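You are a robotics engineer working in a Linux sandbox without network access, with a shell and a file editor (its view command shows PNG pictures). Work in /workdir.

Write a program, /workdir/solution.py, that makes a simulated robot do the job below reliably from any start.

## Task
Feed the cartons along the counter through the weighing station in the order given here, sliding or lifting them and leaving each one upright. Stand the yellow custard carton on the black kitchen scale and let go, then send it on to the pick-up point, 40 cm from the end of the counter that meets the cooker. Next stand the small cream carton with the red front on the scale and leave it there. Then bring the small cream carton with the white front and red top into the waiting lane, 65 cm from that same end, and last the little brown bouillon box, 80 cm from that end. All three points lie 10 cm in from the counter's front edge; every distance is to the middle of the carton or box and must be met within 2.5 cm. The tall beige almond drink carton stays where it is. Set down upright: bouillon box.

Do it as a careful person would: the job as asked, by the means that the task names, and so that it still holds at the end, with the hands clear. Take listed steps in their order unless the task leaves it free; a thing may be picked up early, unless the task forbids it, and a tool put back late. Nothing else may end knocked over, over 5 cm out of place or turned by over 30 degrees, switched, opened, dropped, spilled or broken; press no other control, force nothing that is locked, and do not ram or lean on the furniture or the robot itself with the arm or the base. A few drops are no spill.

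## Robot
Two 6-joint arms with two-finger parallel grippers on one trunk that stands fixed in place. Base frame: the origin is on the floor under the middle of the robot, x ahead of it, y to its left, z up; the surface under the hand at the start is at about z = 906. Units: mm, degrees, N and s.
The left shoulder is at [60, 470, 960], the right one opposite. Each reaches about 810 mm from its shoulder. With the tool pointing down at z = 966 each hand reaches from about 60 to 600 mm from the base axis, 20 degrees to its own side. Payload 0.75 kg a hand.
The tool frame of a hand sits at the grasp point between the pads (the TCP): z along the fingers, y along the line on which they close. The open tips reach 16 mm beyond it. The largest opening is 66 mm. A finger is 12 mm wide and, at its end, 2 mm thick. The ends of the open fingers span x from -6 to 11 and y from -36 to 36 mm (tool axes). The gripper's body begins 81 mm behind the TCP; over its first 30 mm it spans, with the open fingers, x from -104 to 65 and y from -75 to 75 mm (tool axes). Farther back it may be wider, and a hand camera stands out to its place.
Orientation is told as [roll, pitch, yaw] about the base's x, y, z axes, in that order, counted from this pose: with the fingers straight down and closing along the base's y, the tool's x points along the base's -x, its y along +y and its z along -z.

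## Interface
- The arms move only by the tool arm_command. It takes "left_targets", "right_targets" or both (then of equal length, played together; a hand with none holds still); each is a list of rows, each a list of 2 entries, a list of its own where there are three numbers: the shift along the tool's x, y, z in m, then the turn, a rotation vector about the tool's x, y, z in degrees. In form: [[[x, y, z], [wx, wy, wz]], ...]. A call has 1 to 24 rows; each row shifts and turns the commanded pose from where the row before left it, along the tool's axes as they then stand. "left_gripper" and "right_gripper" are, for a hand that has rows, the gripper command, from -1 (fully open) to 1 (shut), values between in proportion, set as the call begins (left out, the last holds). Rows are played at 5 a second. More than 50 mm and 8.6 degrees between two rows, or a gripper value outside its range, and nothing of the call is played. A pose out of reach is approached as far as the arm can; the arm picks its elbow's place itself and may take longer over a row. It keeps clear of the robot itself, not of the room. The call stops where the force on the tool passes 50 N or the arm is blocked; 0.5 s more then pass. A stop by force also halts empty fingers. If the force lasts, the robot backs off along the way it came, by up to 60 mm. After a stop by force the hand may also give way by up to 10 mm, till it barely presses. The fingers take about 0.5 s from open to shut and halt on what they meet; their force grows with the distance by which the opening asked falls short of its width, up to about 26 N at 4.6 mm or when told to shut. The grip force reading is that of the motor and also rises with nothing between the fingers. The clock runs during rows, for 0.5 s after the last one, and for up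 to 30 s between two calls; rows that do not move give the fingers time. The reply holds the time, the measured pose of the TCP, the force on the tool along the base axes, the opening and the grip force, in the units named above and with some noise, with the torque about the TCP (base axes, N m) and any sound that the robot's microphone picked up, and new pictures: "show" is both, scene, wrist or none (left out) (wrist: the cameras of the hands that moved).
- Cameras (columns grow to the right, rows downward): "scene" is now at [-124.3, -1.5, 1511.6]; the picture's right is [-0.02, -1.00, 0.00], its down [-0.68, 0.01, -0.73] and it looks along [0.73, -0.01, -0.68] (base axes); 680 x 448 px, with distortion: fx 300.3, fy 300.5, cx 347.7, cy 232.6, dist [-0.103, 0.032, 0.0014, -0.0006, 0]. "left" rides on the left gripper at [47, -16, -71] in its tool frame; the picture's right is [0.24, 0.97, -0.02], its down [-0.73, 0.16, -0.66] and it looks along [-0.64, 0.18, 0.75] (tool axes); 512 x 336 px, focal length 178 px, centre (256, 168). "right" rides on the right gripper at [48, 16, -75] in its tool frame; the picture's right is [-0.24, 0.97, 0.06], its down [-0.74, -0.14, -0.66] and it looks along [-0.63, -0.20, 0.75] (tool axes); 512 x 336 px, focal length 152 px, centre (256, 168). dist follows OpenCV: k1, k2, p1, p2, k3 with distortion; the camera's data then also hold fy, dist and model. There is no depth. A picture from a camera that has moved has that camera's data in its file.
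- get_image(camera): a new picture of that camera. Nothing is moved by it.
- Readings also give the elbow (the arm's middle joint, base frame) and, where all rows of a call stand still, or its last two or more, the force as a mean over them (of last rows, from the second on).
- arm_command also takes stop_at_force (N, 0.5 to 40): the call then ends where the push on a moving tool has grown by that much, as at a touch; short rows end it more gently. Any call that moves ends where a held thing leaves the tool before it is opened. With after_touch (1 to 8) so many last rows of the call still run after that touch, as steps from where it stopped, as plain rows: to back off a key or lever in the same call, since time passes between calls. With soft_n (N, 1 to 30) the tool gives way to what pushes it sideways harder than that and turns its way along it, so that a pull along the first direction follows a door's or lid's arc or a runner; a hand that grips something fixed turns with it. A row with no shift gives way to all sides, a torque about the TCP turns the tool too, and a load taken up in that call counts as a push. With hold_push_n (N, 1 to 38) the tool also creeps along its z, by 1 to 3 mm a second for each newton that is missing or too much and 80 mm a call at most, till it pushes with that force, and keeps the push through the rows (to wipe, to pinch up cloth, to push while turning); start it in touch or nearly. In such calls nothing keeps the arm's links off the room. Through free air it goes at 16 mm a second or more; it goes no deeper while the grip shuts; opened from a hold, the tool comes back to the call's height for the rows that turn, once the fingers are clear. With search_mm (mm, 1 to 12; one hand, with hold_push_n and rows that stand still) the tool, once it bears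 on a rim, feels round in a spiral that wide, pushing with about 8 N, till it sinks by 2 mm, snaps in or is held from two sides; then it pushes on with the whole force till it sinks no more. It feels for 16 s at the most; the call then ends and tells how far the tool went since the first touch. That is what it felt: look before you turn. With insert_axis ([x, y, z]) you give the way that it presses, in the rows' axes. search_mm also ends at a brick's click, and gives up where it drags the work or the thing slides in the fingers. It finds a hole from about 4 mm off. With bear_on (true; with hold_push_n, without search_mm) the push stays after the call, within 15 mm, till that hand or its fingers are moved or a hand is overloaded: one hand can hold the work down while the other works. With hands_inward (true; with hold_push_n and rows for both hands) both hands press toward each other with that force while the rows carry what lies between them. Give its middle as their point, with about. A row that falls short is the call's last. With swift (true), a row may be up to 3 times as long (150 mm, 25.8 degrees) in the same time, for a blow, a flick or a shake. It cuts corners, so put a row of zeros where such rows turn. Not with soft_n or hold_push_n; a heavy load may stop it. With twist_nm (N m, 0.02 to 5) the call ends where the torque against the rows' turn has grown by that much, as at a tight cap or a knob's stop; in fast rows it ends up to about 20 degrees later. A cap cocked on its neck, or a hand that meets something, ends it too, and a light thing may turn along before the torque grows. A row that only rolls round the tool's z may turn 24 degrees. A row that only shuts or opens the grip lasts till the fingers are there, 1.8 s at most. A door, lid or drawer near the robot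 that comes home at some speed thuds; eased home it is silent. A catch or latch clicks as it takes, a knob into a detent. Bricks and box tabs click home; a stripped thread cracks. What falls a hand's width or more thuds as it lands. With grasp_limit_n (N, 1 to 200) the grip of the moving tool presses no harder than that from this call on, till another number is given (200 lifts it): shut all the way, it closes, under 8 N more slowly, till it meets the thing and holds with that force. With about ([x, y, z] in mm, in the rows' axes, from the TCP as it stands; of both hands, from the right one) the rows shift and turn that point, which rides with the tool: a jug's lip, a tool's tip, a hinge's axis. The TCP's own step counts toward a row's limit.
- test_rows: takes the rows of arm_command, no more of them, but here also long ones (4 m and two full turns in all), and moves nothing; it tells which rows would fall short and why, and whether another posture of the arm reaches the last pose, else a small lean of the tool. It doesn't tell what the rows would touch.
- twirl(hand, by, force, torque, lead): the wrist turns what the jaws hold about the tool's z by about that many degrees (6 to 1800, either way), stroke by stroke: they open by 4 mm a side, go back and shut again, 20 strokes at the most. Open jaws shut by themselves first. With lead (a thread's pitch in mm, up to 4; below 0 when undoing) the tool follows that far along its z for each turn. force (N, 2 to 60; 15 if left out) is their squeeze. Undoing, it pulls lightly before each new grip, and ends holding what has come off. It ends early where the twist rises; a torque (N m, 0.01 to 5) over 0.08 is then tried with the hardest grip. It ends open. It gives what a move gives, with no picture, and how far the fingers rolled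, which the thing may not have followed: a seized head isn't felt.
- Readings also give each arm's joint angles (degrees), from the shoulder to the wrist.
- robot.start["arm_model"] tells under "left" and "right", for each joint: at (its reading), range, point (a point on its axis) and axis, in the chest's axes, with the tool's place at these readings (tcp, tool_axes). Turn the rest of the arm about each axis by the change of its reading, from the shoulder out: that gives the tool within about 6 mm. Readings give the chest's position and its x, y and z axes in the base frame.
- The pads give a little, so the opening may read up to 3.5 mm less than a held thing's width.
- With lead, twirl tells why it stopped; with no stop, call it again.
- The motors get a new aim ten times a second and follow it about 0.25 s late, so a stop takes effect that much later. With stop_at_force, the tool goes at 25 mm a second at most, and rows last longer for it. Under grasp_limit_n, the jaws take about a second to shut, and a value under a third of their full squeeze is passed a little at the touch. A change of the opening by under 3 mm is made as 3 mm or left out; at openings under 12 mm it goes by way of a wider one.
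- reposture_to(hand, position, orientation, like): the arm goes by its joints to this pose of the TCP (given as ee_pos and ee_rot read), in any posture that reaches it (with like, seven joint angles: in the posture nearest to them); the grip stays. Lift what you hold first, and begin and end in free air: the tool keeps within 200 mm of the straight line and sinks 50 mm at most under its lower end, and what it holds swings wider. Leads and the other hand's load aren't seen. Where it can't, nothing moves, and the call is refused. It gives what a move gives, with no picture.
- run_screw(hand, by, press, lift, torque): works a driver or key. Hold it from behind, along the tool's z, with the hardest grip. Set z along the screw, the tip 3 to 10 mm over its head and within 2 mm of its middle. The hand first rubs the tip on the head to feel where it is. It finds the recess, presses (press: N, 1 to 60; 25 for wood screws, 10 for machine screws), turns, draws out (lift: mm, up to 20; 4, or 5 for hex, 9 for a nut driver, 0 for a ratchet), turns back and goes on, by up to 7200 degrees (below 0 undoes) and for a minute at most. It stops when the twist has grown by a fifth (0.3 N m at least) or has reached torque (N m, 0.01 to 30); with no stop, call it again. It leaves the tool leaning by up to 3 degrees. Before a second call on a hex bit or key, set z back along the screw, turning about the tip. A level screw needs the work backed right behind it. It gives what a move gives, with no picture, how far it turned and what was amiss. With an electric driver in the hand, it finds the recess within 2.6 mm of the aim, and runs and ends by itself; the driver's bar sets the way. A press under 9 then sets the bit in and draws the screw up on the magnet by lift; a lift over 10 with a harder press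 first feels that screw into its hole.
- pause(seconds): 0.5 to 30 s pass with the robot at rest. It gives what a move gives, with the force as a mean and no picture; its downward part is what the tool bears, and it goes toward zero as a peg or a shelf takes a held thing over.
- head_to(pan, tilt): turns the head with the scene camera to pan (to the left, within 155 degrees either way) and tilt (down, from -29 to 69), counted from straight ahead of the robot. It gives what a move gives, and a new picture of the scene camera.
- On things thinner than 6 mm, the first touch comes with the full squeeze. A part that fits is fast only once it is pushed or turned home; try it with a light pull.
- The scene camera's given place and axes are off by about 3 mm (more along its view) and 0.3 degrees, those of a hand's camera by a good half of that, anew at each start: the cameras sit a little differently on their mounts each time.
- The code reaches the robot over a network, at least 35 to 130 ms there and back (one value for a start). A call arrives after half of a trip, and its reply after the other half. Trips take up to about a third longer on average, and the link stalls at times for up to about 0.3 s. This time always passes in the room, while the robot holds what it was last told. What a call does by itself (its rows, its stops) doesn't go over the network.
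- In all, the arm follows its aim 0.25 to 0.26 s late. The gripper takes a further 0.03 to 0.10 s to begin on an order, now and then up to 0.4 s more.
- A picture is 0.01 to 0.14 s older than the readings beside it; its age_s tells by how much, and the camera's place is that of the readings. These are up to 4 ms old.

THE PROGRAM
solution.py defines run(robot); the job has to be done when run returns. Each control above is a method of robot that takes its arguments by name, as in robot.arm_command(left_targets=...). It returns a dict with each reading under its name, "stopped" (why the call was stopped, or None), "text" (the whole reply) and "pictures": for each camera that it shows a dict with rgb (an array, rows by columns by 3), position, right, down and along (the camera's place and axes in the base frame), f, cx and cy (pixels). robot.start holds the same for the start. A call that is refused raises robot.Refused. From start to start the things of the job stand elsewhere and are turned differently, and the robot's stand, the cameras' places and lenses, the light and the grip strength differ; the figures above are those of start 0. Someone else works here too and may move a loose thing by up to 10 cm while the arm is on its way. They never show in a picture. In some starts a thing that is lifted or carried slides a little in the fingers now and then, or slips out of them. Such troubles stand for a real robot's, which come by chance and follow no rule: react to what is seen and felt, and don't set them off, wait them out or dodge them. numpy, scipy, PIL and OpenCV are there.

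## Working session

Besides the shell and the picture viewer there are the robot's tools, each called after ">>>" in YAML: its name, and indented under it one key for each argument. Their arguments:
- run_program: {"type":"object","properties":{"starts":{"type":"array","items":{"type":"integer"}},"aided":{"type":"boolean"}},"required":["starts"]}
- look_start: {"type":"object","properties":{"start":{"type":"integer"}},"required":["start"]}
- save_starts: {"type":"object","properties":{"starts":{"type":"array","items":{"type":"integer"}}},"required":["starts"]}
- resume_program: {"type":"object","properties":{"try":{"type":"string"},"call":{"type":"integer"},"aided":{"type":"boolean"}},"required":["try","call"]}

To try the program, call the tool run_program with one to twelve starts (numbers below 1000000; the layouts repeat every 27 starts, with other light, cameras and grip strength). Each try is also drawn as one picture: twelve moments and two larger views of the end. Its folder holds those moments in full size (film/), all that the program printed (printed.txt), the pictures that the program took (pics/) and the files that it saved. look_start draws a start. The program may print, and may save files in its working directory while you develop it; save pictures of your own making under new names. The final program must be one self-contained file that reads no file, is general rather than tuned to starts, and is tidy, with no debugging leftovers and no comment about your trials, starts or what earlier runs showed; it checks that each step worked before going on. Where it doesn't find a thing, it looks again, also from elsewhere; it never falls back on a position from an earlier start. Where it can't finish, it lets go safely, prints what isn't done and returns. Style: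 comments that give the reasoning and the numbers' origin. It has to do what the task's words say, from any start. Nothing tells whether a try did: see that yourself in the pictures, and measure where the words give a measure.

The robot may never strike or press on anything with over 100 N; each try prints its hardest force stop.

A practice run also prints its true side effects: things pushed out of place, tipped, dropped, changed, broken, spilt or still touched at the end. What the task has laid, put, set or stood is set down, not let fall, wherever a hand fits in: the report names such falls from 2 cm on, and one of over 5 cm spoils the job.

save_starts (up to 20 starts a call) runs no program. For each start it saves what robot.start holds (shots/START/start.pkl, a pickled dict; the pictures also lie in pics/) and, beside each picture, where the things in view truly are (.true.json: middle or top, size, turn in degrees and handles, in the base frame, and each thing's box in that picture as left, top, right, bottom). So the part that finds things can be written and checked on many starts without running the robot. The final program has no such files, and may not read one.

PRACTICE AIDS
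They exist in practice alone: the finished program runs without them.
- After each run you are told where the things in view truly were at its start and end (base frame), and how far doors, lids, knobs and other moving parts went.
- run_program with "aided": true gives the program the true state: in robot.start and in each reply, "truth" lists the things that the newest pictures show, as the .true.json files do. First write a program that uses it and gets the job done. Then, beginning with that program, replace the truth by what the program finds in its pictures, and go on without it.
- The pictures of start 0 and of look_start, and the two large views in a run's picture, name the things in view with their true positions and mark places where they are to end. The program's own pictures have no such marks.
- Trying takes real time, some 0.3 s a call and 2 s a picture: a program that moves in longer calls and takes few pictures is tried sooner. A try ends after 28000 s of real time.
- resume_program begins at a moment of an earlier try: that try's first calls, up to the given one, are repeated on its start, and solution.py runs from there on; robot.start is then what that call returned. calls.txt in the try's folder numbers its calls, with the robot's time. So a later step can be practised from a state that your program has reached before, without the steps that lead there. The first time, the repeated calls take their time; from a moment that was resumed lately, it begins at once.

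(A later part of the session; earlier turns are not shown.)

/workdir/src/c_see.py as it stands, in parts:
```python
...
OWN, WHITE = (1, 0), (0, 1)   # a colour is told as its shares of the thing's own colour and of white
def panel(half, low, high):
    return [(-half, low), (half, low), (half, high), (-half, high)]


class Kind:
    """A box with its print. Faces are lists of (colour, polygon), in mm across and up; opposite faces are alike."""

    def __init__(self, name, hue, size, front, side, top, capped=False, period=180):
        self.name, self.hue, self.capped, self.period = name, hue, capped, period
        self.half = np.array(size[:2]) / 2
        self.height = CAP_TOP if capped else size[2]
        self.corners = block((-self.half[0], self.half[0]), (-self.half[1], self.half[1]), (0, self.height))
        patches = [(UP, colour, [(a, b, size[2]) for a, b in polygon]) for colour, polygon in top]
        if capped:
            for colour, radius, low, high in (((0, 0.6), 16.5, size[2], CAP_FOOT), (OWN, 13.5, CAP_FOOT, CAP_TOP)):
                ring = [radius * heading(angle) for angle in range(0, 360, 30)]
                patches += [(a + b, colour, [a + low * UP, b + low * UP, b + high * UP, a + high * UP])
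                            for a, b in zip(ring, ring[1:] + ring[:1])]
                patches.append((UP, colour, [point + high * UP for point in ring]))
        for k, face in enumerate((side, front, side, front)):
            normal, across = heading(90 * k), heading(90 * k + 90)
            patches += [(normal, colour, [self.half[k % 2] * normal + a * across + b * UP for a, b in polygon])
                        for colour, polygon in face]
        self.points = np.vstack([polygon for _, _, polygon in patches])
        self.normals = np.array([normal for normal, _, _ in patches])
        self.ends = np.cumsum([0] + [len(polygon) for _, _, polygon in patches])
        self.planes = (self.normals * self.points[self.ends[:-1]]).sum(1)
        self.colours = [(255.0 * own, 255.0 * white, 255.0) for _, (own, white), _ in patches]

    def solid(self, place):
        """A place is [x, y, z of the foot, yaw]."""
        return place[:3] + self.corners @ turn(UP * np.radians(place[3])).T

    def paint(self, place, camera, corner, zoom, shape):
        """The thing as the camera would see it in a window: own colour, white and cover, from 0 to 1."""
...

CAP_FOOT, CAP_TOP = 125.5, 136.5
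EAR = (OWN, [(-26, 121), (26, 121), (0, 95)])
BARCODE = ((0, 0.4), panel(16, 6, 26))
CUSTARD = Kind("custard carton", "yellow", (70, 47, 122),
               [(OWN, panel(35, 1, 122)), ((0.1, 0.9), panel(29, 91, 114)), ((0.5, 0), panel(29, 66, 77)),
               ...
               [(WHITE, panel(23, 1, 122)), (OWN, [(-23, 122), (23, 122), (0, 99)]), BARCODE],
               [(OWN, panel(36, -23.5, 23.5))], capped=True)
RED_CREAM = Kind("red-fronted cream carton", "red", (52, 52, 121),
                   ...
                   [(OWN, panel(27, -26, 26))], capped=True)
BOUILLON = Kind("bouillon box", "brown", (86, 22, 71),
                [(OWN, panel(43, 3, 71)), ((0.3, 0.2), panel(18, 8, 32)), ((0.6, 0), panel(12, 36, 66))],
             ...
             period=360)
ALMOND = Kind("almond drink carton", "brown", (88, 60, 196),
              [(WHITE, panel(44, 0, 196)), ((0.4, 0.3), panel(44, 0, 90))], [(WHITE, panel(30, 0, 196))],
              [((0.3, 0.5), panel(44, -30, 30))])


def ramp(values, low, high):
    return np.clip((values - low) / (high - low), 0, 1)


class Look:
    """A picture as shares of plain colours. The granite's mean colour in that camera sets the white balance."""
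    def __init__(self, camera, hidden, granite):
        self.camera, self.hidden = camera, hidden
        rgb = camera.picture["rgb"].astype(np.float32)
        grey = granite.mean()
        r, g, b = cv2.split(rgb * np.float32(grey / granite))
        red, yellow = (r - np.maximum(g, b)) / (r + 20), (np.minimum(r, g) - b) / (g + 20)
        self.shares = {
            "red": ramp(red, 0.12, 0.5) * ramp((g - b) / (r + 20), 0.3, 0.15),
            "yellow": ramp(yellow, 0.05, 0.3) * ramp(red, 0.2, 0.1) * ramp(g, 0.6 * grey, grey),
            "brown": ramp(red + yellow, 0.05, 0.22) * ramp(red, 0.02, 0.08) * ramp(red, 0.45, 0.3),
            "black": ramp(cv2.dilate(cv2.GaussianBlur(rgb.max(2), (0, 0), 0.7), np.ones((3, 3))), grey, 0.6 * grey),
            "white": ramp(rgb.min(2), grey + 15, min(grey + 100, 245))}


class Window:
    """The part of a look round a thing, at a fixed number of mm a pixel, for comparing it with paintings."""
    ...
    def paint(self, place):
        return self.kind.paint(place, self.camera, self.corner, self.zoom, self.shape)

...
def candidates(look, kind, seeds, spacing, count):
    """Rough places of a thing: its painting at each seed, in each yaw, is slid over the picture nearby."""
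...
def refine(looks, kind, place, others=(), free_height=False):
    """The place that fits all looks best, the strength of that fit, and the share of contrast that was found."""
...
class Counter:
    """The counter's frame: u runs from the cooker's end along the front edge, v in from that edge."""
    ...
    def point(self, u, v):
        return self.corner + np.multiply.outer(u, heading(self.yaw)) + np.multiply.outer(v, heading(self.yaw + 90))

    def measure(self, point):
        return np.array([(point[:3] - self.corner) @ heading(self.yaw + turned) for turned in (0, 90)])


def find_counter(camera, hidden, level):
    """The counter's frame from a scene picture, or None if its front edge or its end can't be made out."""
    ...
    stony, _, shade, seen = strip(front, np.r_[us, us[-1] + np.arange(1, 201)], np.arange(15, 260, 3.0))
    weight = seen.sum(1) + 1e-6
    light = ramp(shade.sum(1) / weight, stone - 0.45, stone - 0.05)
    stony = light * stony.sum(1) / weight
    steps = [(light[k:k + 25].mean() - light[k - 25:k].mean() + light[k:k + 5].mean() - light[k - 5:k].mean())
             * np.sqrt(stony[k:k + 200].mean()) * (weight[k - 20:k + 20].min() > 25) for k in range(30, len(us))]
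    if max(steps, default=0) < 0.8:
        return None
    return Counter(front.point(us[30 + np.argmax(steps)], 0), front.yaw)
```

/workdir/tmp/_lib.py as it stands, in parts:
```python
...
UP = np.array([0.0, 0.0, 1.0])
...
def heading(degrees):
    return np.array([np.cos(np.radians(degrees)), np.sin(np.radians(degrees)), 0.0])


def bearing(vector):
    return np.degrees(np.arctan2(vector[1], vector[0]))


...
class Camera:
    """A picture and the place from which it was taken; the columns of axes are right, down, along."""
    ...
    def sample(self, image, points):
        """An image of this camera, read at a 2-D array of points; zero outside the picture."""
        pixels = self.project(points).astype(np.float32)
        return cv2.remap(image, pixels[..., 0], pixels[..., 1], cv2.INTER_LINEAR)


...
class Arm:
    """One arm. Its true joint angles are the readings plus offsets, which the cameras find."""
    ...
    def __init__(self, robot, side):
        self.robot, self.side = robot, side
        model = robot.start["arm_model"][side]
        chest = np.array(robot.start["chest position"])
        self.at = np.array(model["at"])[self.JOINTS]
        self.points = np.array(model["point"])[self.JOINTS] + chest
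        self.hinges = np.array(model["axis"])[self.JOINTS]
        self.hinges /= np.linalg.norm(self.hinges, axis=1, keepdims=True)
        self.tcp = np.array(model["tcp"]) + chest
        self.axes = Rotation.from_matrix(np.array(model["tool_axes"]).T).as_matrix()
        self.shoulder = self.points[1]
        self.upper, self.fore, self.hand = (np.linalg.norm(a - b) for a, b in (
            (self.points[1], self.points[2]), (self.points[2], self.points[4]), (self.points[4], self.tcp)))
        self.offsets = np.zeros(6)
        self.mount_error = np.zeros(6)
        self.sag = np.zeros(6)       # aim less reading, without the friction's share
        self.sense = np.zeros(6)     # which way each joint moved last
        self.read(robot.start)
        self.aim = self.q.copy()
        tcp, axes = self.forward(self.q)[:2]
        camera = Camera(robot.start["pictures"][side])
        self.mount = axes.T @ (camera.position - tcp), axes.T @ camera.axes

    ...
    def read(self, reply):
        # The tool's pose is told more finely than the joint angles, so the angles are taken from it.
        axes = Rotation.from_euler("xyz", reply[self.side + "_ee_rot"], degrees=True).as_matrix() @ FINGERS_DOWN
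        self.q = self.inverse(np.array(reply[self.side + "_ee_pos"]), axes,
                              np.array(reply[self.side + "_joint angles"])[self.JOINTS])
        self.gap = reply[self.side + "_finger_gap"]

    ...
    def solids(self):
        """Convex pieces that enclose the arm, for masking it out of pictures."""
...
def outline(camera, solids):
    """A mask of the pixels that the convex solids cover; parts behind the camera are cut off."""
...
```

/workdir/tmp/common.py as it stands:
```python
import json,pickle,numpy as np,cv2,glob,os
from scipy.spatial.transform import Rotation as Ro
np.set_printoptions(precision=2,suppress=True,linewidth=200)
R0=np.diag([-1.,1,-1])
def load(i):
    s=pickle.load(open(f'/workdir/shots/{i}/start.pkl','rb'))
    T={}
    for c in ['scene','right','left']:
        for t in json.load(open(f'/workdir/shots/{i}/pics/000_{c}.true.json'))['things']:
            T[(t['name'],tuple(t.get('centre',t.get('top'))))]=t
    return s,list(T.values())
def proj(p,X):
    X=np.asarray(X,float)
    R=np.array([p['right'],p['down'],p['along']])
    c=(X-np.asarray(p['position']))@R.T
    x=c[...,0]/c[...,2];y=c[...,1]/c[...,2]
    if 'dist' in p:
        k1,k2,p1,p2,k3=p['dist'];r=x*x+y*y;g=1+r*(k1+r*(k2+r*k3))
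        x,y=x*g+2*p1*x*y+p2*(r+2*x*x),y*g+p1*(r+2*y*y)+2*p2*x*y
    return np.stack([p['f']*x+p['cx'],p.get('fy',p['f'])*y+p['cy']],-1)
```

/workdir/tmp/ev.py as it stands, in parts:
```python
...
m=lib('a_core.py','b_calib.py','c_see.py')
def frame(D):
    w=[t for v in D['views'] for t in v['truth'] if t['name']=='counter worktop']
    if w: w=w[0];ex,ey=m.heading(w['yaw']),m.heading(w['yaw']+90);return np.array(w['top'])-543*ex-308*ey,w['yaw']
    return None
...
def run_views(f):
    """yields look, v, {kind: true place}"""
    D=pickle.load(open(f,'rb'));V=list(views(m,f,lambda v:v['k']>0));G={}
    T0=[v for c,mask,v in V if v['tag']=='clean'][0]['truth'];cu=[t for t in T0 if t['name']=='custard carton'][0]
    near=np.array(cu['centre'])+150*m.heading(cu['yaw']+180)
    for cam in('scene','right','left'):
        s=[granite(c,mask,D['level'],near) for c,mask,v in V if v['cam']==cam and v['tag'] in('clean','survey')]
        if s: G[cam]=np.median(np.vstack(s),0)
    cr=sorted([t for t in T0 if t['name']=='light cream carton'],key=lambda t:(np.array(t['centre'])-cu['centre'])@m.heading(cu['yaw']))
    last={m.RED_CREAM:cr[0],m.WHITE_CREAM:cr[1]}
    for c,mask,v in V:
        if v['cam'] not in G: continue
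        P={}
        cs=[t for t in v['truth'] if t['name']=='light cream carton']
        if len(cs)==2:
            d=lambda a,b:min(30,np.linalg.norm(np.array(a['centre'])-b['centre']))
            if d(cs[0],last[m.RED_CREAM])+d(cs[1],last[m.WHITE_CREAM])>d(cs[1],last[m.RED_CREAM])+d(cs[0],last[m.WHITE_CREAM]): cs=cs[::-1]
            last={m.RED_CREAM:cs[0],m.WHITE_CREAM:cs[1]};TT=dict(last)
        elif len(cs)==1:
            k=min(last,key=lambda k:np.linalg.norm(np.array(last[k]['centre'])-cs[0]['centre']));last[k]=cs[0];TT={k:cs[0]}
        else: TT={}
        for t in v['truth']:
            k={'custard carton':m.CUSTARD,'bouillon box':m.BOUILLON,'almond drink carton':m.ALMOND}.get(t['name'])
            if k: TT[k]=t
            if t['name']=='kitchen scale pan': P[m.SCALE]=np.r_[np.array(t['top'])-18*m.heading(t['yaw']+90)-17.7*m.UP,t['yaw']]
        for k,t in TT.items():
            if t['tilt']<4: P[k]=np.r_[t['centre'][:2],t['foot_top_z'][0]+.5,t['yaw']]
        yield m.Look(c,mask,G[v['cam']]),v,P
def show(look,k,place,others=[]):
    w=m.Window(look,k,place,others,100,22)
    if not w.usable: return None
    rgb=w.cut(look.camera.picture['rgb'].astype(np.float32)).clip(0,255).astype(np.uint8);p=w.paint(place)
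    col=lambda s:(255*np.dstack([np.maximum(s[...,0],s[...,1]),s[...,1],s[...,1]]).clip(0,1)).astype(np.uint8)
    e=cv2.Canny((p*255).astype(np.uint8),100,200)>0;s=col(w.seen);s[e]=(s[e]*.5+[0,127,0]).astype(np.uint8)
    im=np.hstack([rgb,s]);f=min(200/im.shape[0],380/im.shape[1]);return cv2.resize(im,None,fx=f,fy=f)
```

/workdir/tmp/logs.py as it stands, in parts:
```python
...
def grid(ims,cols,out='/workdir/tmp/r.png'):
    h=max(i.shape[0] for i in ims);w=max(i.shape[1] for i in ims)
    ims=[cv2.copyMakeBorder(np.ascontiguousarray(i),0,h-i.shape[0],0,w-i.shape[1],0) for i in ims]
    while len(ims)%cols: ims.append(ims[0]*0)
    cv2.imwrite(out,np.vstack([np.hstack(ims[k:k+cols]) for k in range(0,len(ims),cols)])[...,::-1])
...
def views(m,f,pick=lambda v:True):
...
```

```bash
cd /workdir && python3 - <<'E'
s=open('src/c_see.py').read()
s=s.replace('''    def __init__(self, name, hue, size, front, side, top, capped=False, period=180):
        self.name, self.hue, self.capped, self.period = name, hue, capped, period
        self.half = np.array(size[:2]) / 2
        self.height = CAP_TOP if capped else size[2]
''','''    def __init__(self, name, hue, size, front=(), side=(), top=(), rounds=(), period=180):
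        self.name, self.hue, self.period = name, hue, period
        self.capped = rounds is CAP
        self.half = np.array(size[:2]) / 2
        self.height = CAP_TOP if self.capped else size[2]
''').replace('''        if capped:
            for colour, radius, low, high in (((0, 0.6), 16.5, size[2], CAP_FOOT), (OWN, 13.5, CAP_FOOT, CAP_TOP)):
                ring = [radius * heading(angle) for angle in range(0, 360, 30)]
                patches += [(a + b, colour, [a + low * UP, b + low * UP, b + high * UP, a + high * UP])
                            for a, b in zip(ring, ring[1:] + ring[:1])]
                patches.append((UP, colour, [point + high * UP for point in ring]))
''','''        for colour, radius, low, high in rounds:
            ring = [radius * heading(angle) for angle in range(0, 360, 30)]
            patches += [(a + b, colour, [a + low * UP, b + low * UP, b + high * UP, a + high * UP])
                        for a, b in zip(ring, ring[1:] + ring[:1])]
            patches.append((UP, colour, [point + high * UP for point in ring]))
''').replace('''CAP_FOOT, CAP_TOP = 125.5, 136.5
''','''CAP_FOOT, CAP_TOP = 125.5, 136.5
CAP = [((0, 0.6), 16, 122.5, CAP_FOOT), (OWN, 13, CAP_FOOT, CAP_TOP)]
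''').replace('capped=True','rounds=CAP').replace('''              [((0.3, 0.5), panel(44, -30, 30))])
''','''              [((0.3, 0.5), panel(44, -30, 30))])
BLENDER = Kind("blender", "red", (170, 170, 380), period=20,
               rounds=[(OWN, 84, 8, 60), (OWN, 74, 60, 105), (OWN, 60, 105, 140), ((0, 0), 48, 140, 175)])
''').replace("us[30 + np.argmax(steps)], 0), front.yaw)","us[30 + np.argmax(steps)] - 3, 0), front.yaw)   # the rounded edge looks dark")
open('src/c_see.py','w').write(s)
E
cat > tmp/ev9.py <<'E'
from ev import *
from common import load
import collections
R=collections.defaultdict(list);ims=[]
def test(name,look,F,P):
    seeds=F.point(*np.meshgrid(np.arange(120,1130,125.),np.arange(70,500,125.))).reshape(-1,3);t0=time.time()
    found={}
    for k in(m.CUSTARD,m.RED_CREAM,m.WHITE_CREAM,m.BOUILLON,m.SCALE,m.BLENDER,m.ALMOND):
        C=m.candidates(look,k,seeds,125,5);X=sorted([m.refine([look],k,c,[kk.solid(p) for kk,p in found.items() if kk is not m.SCALE] if k in(m.BLENDER,m.ALMOND) else []) for c in C],key=lambda x:-x[1])
        if X and X[0][2]>.4: found[k]=X[0][0]
        if k not in P:
            if k is m.ALMOND and X: ims.append(show(look,k,X[0][0]));cv2.putText(ims[-1],f"{name} {X[0][1]:.0f} {X[0][2]:.2f}",(2,12),0,.45,(0,255,255))
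            continue
        p=P[k];w=m.Window(look,k,p,[],50,10)
        if not w.usable: continue
        vis=(w.paint(p)[...,2]*w.clear[...,0]).sum()/(w.paint(p)[...,2].sum()+1)
        tr=[x for x in X if np.hypot(*(x[0]-p)[:2])<25];fa=[x for x in X if np.hypot(*(x[0]-p)[:2])>=25]
        rec=[100*vis,*((tr[0][1],100*tr[0][2]) if tr else (0,0)),*((fa[0][1],100*fa[0][2]) if fa else (0,0)),np.hypot(*(tr[0][0]-p)[:2]) if tr else 0]
        if vis>.9: R[k.name].append(rec)
        if vis>.6 and rec[1]<rec[3]+2: print(name,k.name,np.array(rec),F.measure(fa[0][0]) if fa else '')
    return time.time()-t0
for i in list(range(30))+[54,1000,1001]:
    s,T=load(i);g=lambda n:[t for t in T if t['name']==n];w=g('counter worktop')
    class Rb: start=s
    A=[m.Arm(Rb,x) for x in('left','right')];c=m.Camera(s['pictures']['scene']);hid=m.outline(c,A[0].solids()+A[1].solids())
    Z=g('kitchen scale pan')[0]['top'][2]-17.7
    F=m.Counter(np.array(w[0]['top'])-543*m.heading(w[0]['yaw'])-308*m.heading(w[0]['yaw']+90),w[0]['yaw']) if w else m.find_counter(c,hid,Z)
    X=F.point(*np.mgrid[50:1000:5,20:300:5]);G=np.median(c.sample(c.picture['rgb'],X)[c.sample((1-hid).astype(np.float32),X)>.99],0)
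    cr=sorted(g('light cream carton'),key=lambda t:F.measure(np.array(t['centre']))[0]);pl=lambda t:np.r_[t['centre'][:2],Z,t['yaw']];t=g('kitchen scale pan')[0]
    P={m.CUSTARD:pl(g('custard carton')[0]),m.RED_CREAM:pl(cr[0]),m.WHITE_CREAM:pl(cr[1]),m.BOUILLON:pl(g('bouillon box')[0]),m.SCALE:np.r_[np.array(t['top'])-18*m.heading(t['yaw']+90)-17.7*m.UP,t['yaw']]}
    if g('blender lid'): P[m.BLENDER]=pl(g('blender lid')[0])
    dt=test(i,m.Look(c,hid,G),F,P)
print(dt)
for k,x in R.items(): x=np.array(x);print(k,len(x),'true min',x.min(0)[1:3],'med',np.median(x,0)[1:3],'false max',x.max(0)[3:5],'err',x[:,5].mean().round(1),x[:,5].max().round(1))
grid(ims,7)
E
python3 tmp/ev9.py
```

```text
0 blender [99.83  0.    0.   15.67 73.81  0.  ] [964.81 460.06]
4 blender [98.91  0.    0.   16.42 78.04  0.  ] [854.4  420.25]
6 white-fronted cream carton [81.77 19.46 58.49 18.63 49.97  4.18] [810.64 238.34]
14 blender [81.87  0.    0.   13.87 68.34  0.  ] [806.85 475.01]
15 blender [99.82  0.    0.   13.59 67.    0.  ] [889.56 373.72]
16 blender [98.74 14.76 71.79 14.8  72.01 24.68] [883.67 385.26]
28 blender [74.65 18.13 86.61 18.42 88.53 12.09] [949.28 397.74]
5.235595941543579
custard carton 29 true min [16.26 37.46] med [32.72 73.29] false max [18.24 65.73] err 6.4 15.9
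red-fronted cream carton 26 true min [15.56 38.81] med [24.1  60.67] false max [21.23 55.92] err 6.5 16.9
white-fronted cream carton 15 true min [20.61 55.6 ] med [26.54 68.52] false max [18.98 53.52] err 8.0 17.7
bouillon box 24 true min [19.2  42.97] med [25.36 59.08] false max [16.38 41.14] err 7.4 18.1
scale 29 true min [19.92 59.74] med [23.65 70.83] false max [13.22 40.93] err 6.0 14.9
blender 5 true min [0. 0.] med [0. 0.] false max [16.42 78.04] err 7.2 24.7
```

View /workdir/tmp/r.png

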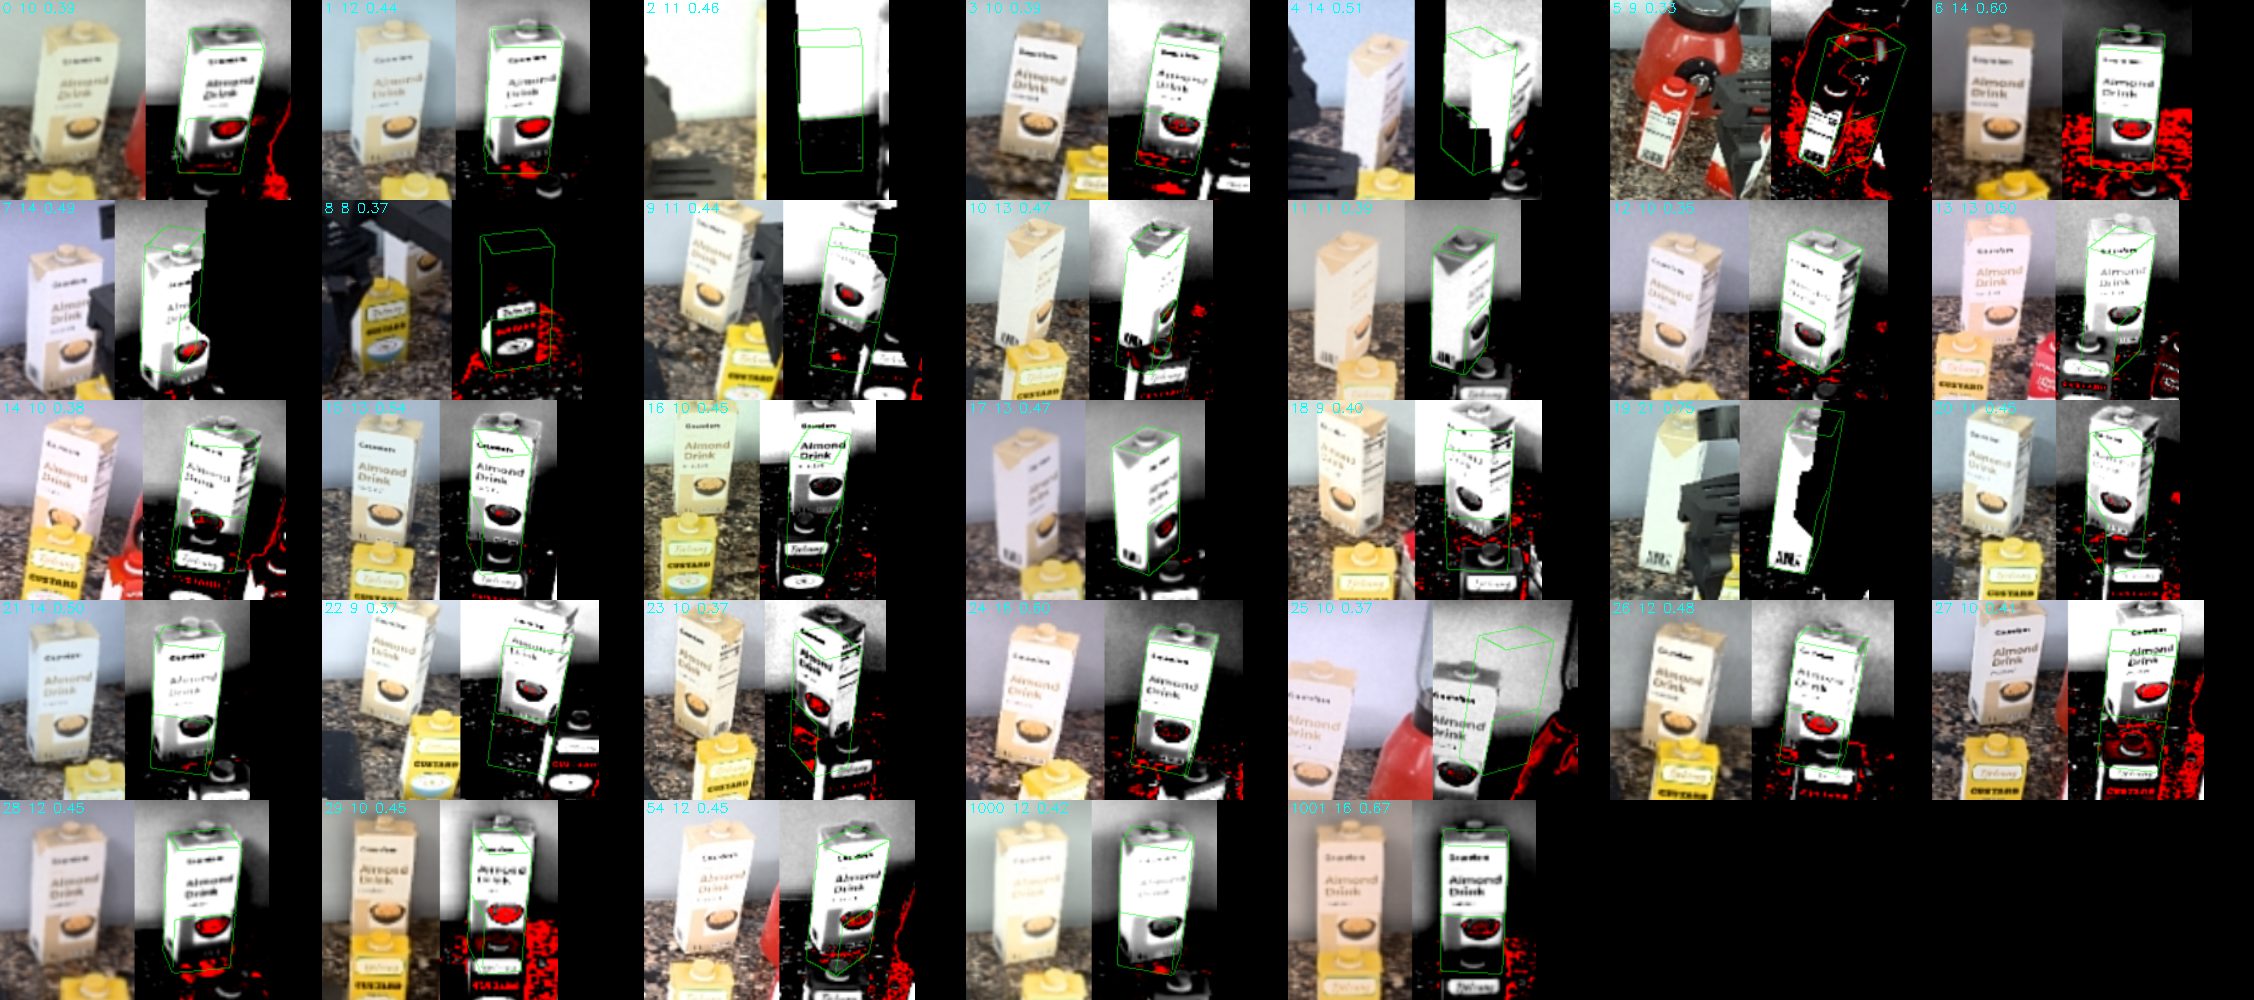

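```bash
cd /workdir && cat > tmp/ev10.py <<'E'
from ev import *
ims=[];al=[]
for f in sorted(glob.glob('data/009*.pkl')):
    D=pickle.load(open(f,'rb'));B=[t for v in D['views'] for t in v['truth'] if t['name']=='blender lid']
    A=[t for v in D['views'] for t in v['truth'] if t['name']=='almond drink carton'];F=frame(D)
    if A and F: print(f,m.Counter(*F).measure(np.array(A[0]['centre'])),A[0]['size'],A[0]['foot_top_z'],D['level'])
    if not B: continue
    p=np.r_[B[0]['centre'][:2],D['level']];n=0
    for c,mask,v in views(m,f,lambda v:v['tag'] in('clean','look','survey')):
        e=m.heading(m.bearing(p-c.position)-90);a,b=np.meshgrid(np.arange(-130,130,1.),np.arange(400,-30,-1.));X=p+a[...,None]*e+b[...,None]*m.UP
        if c.sample((1-mask).astype(np.float32),X)[230:].mean()<.85 or n>1: continue
        im=c.sample(c.picture['rgb'],X);n+=1
        for z in range(0,401,50): im[400-z,::4]=(0,255,0)
        for x in(-80,-50,0,50,80): im[::4,130+x]=(0,255,0)
        ims.append(im)
grid(ims,8)
E
python3 tmp/ev10.py
```

```text
data/009_start0.pkl [776. 484.] [90.0, 61.0, 203.0] [905.0, 1108.0] 904.5788624381566
data/009_start1.pkl [665.8 548.2] [90.0, 61.0, 203.0] [902.0, 1105.0] 899.4212229809433
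data/009_start5.pkl [729.2 491.8] [90.0, 61.0, 203.0] [916.0, 1119.0] 915.1728806426829
data/009_start6.pkl [705.2 495.9] [90.0, 61.0, 203.0] [908.0, 1111.0] 909.1728918808823
```

View /workdir/tmp/r.png

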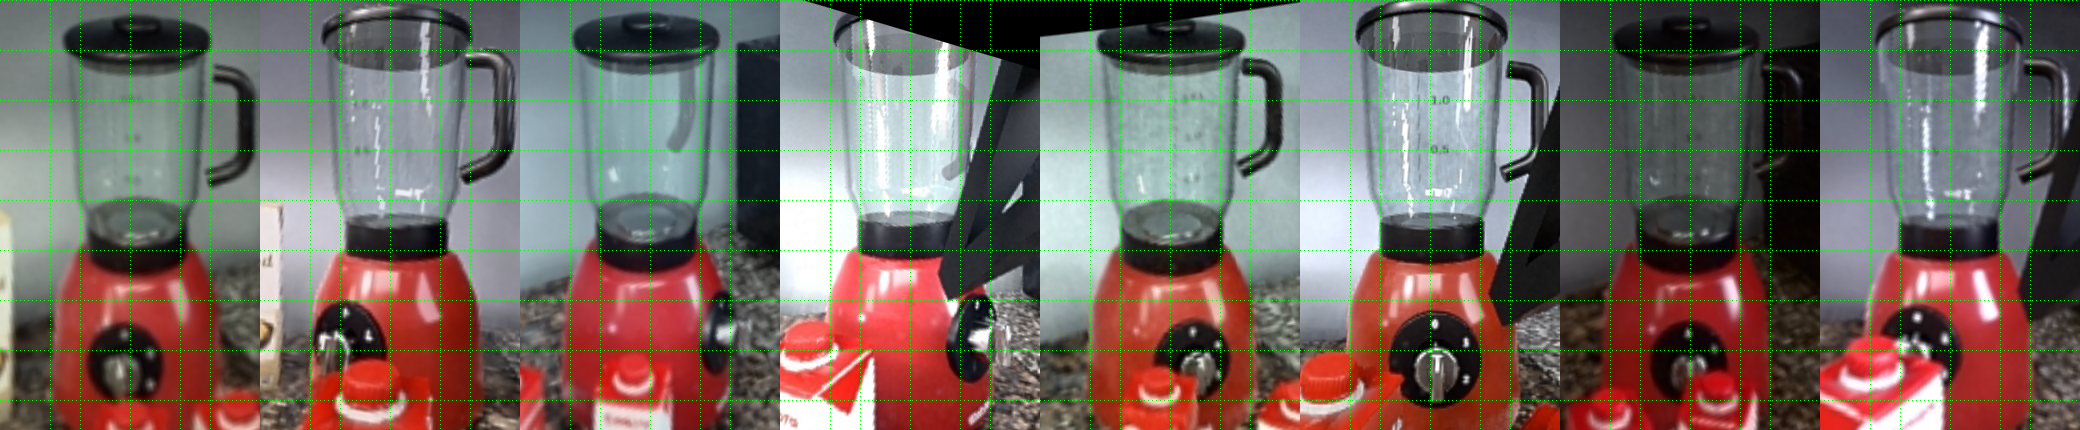

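```bash
cd /workdir && python3 - <<'E'
s=open('src/c_see.py').read()
a=s.index('ALMOND = ');b=s.index('def ramp')
s=s[:a]+'''ALMOND = Kind("almond drink carton", "beige", (88, 60, 194),
              [(WHITE, panel(44, 0, 194)), ((0.9, 0.5), panel(44, 0, 88)),
               ((0.2, 0.9), [(-18, 34), (40, 34), (40, 88), (-18, 88)]),
               ((0.3, 0), [(0, 45), (22, 45), (37, 65), (22, 80), (0, 80), (-15, 65)])],
              [(WHITE, panel(30, 0, 194)), ((0.9, 0.6), [(-30, 194), (30, 194), (0, 164)]), BARCODE],
              [((0.9, 0.6), panel(44, -30, 30))])
BLENDER = Kind("blender", "red", (180, 180, 380), period=20,
               rounds=[(OWN, 86, 12, 70), (OWN, 79, 70, 110), (OWN, 67, 110, 150), ((0, 0), 50, 150, 178)])


'''+s[b:]
s=s.replace('''            "black":''','''            "beige": ramp(red + yellow, -0.12, 0) * ramp(red + yellow, 0.4, 0.25) * ramp(g, grey + 15, grey + 55),
            "black":''')
open('src/c_see.py','w').write(s)
E
sed -i 's/np.arange(70,500,125.)/np.arange(60,600,120.)/; s/^def test(name,look,F,P):/def test(name,look,F,P):\n    P={k:p for k,p in P.items()}/' tmp/ev9.py; python3 tmp/ev9.py
```

```text
1 scale [99.93 19.88 60.37 18.39 59.18  0.29] [1261.41  314.66]
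6 white-fronted cream carton [81.77 19.37 58.5  18.69 49.96  5.13] [809.62 236.83]
15 blender [99.83  0.    0.   13.69 65.19  0.  ] [882.22 362.85]
6.12828803062439
custard carton 29 true min [16.24 37.32] med [32.81 73.32] false max [18.05 65.06] err 6.3 16.2
red-fronted cream carton 26 true min [15.59 38.69] med [24.15 60.53] false max [20.73 54.34] err 6.5 16.5
white-fronted cream carton 15 true min [20.6  55.65] med [26.5  68.73] false max [18.66 53.28] err 7.9 17.9
bouillon box 24 true min [19.01 42.54] med [25.27 58.93] false max [16.45 41.52] err 7.3 18.1
scale 29 true min [19.88 59.95] med [23.39 70.32] false max [18.39 59.18] err 6.0 14.5
blender 5 true min [0. 0.] med [14.48 68.76] false max [13.69 65.19] err 11.0 16.1
```

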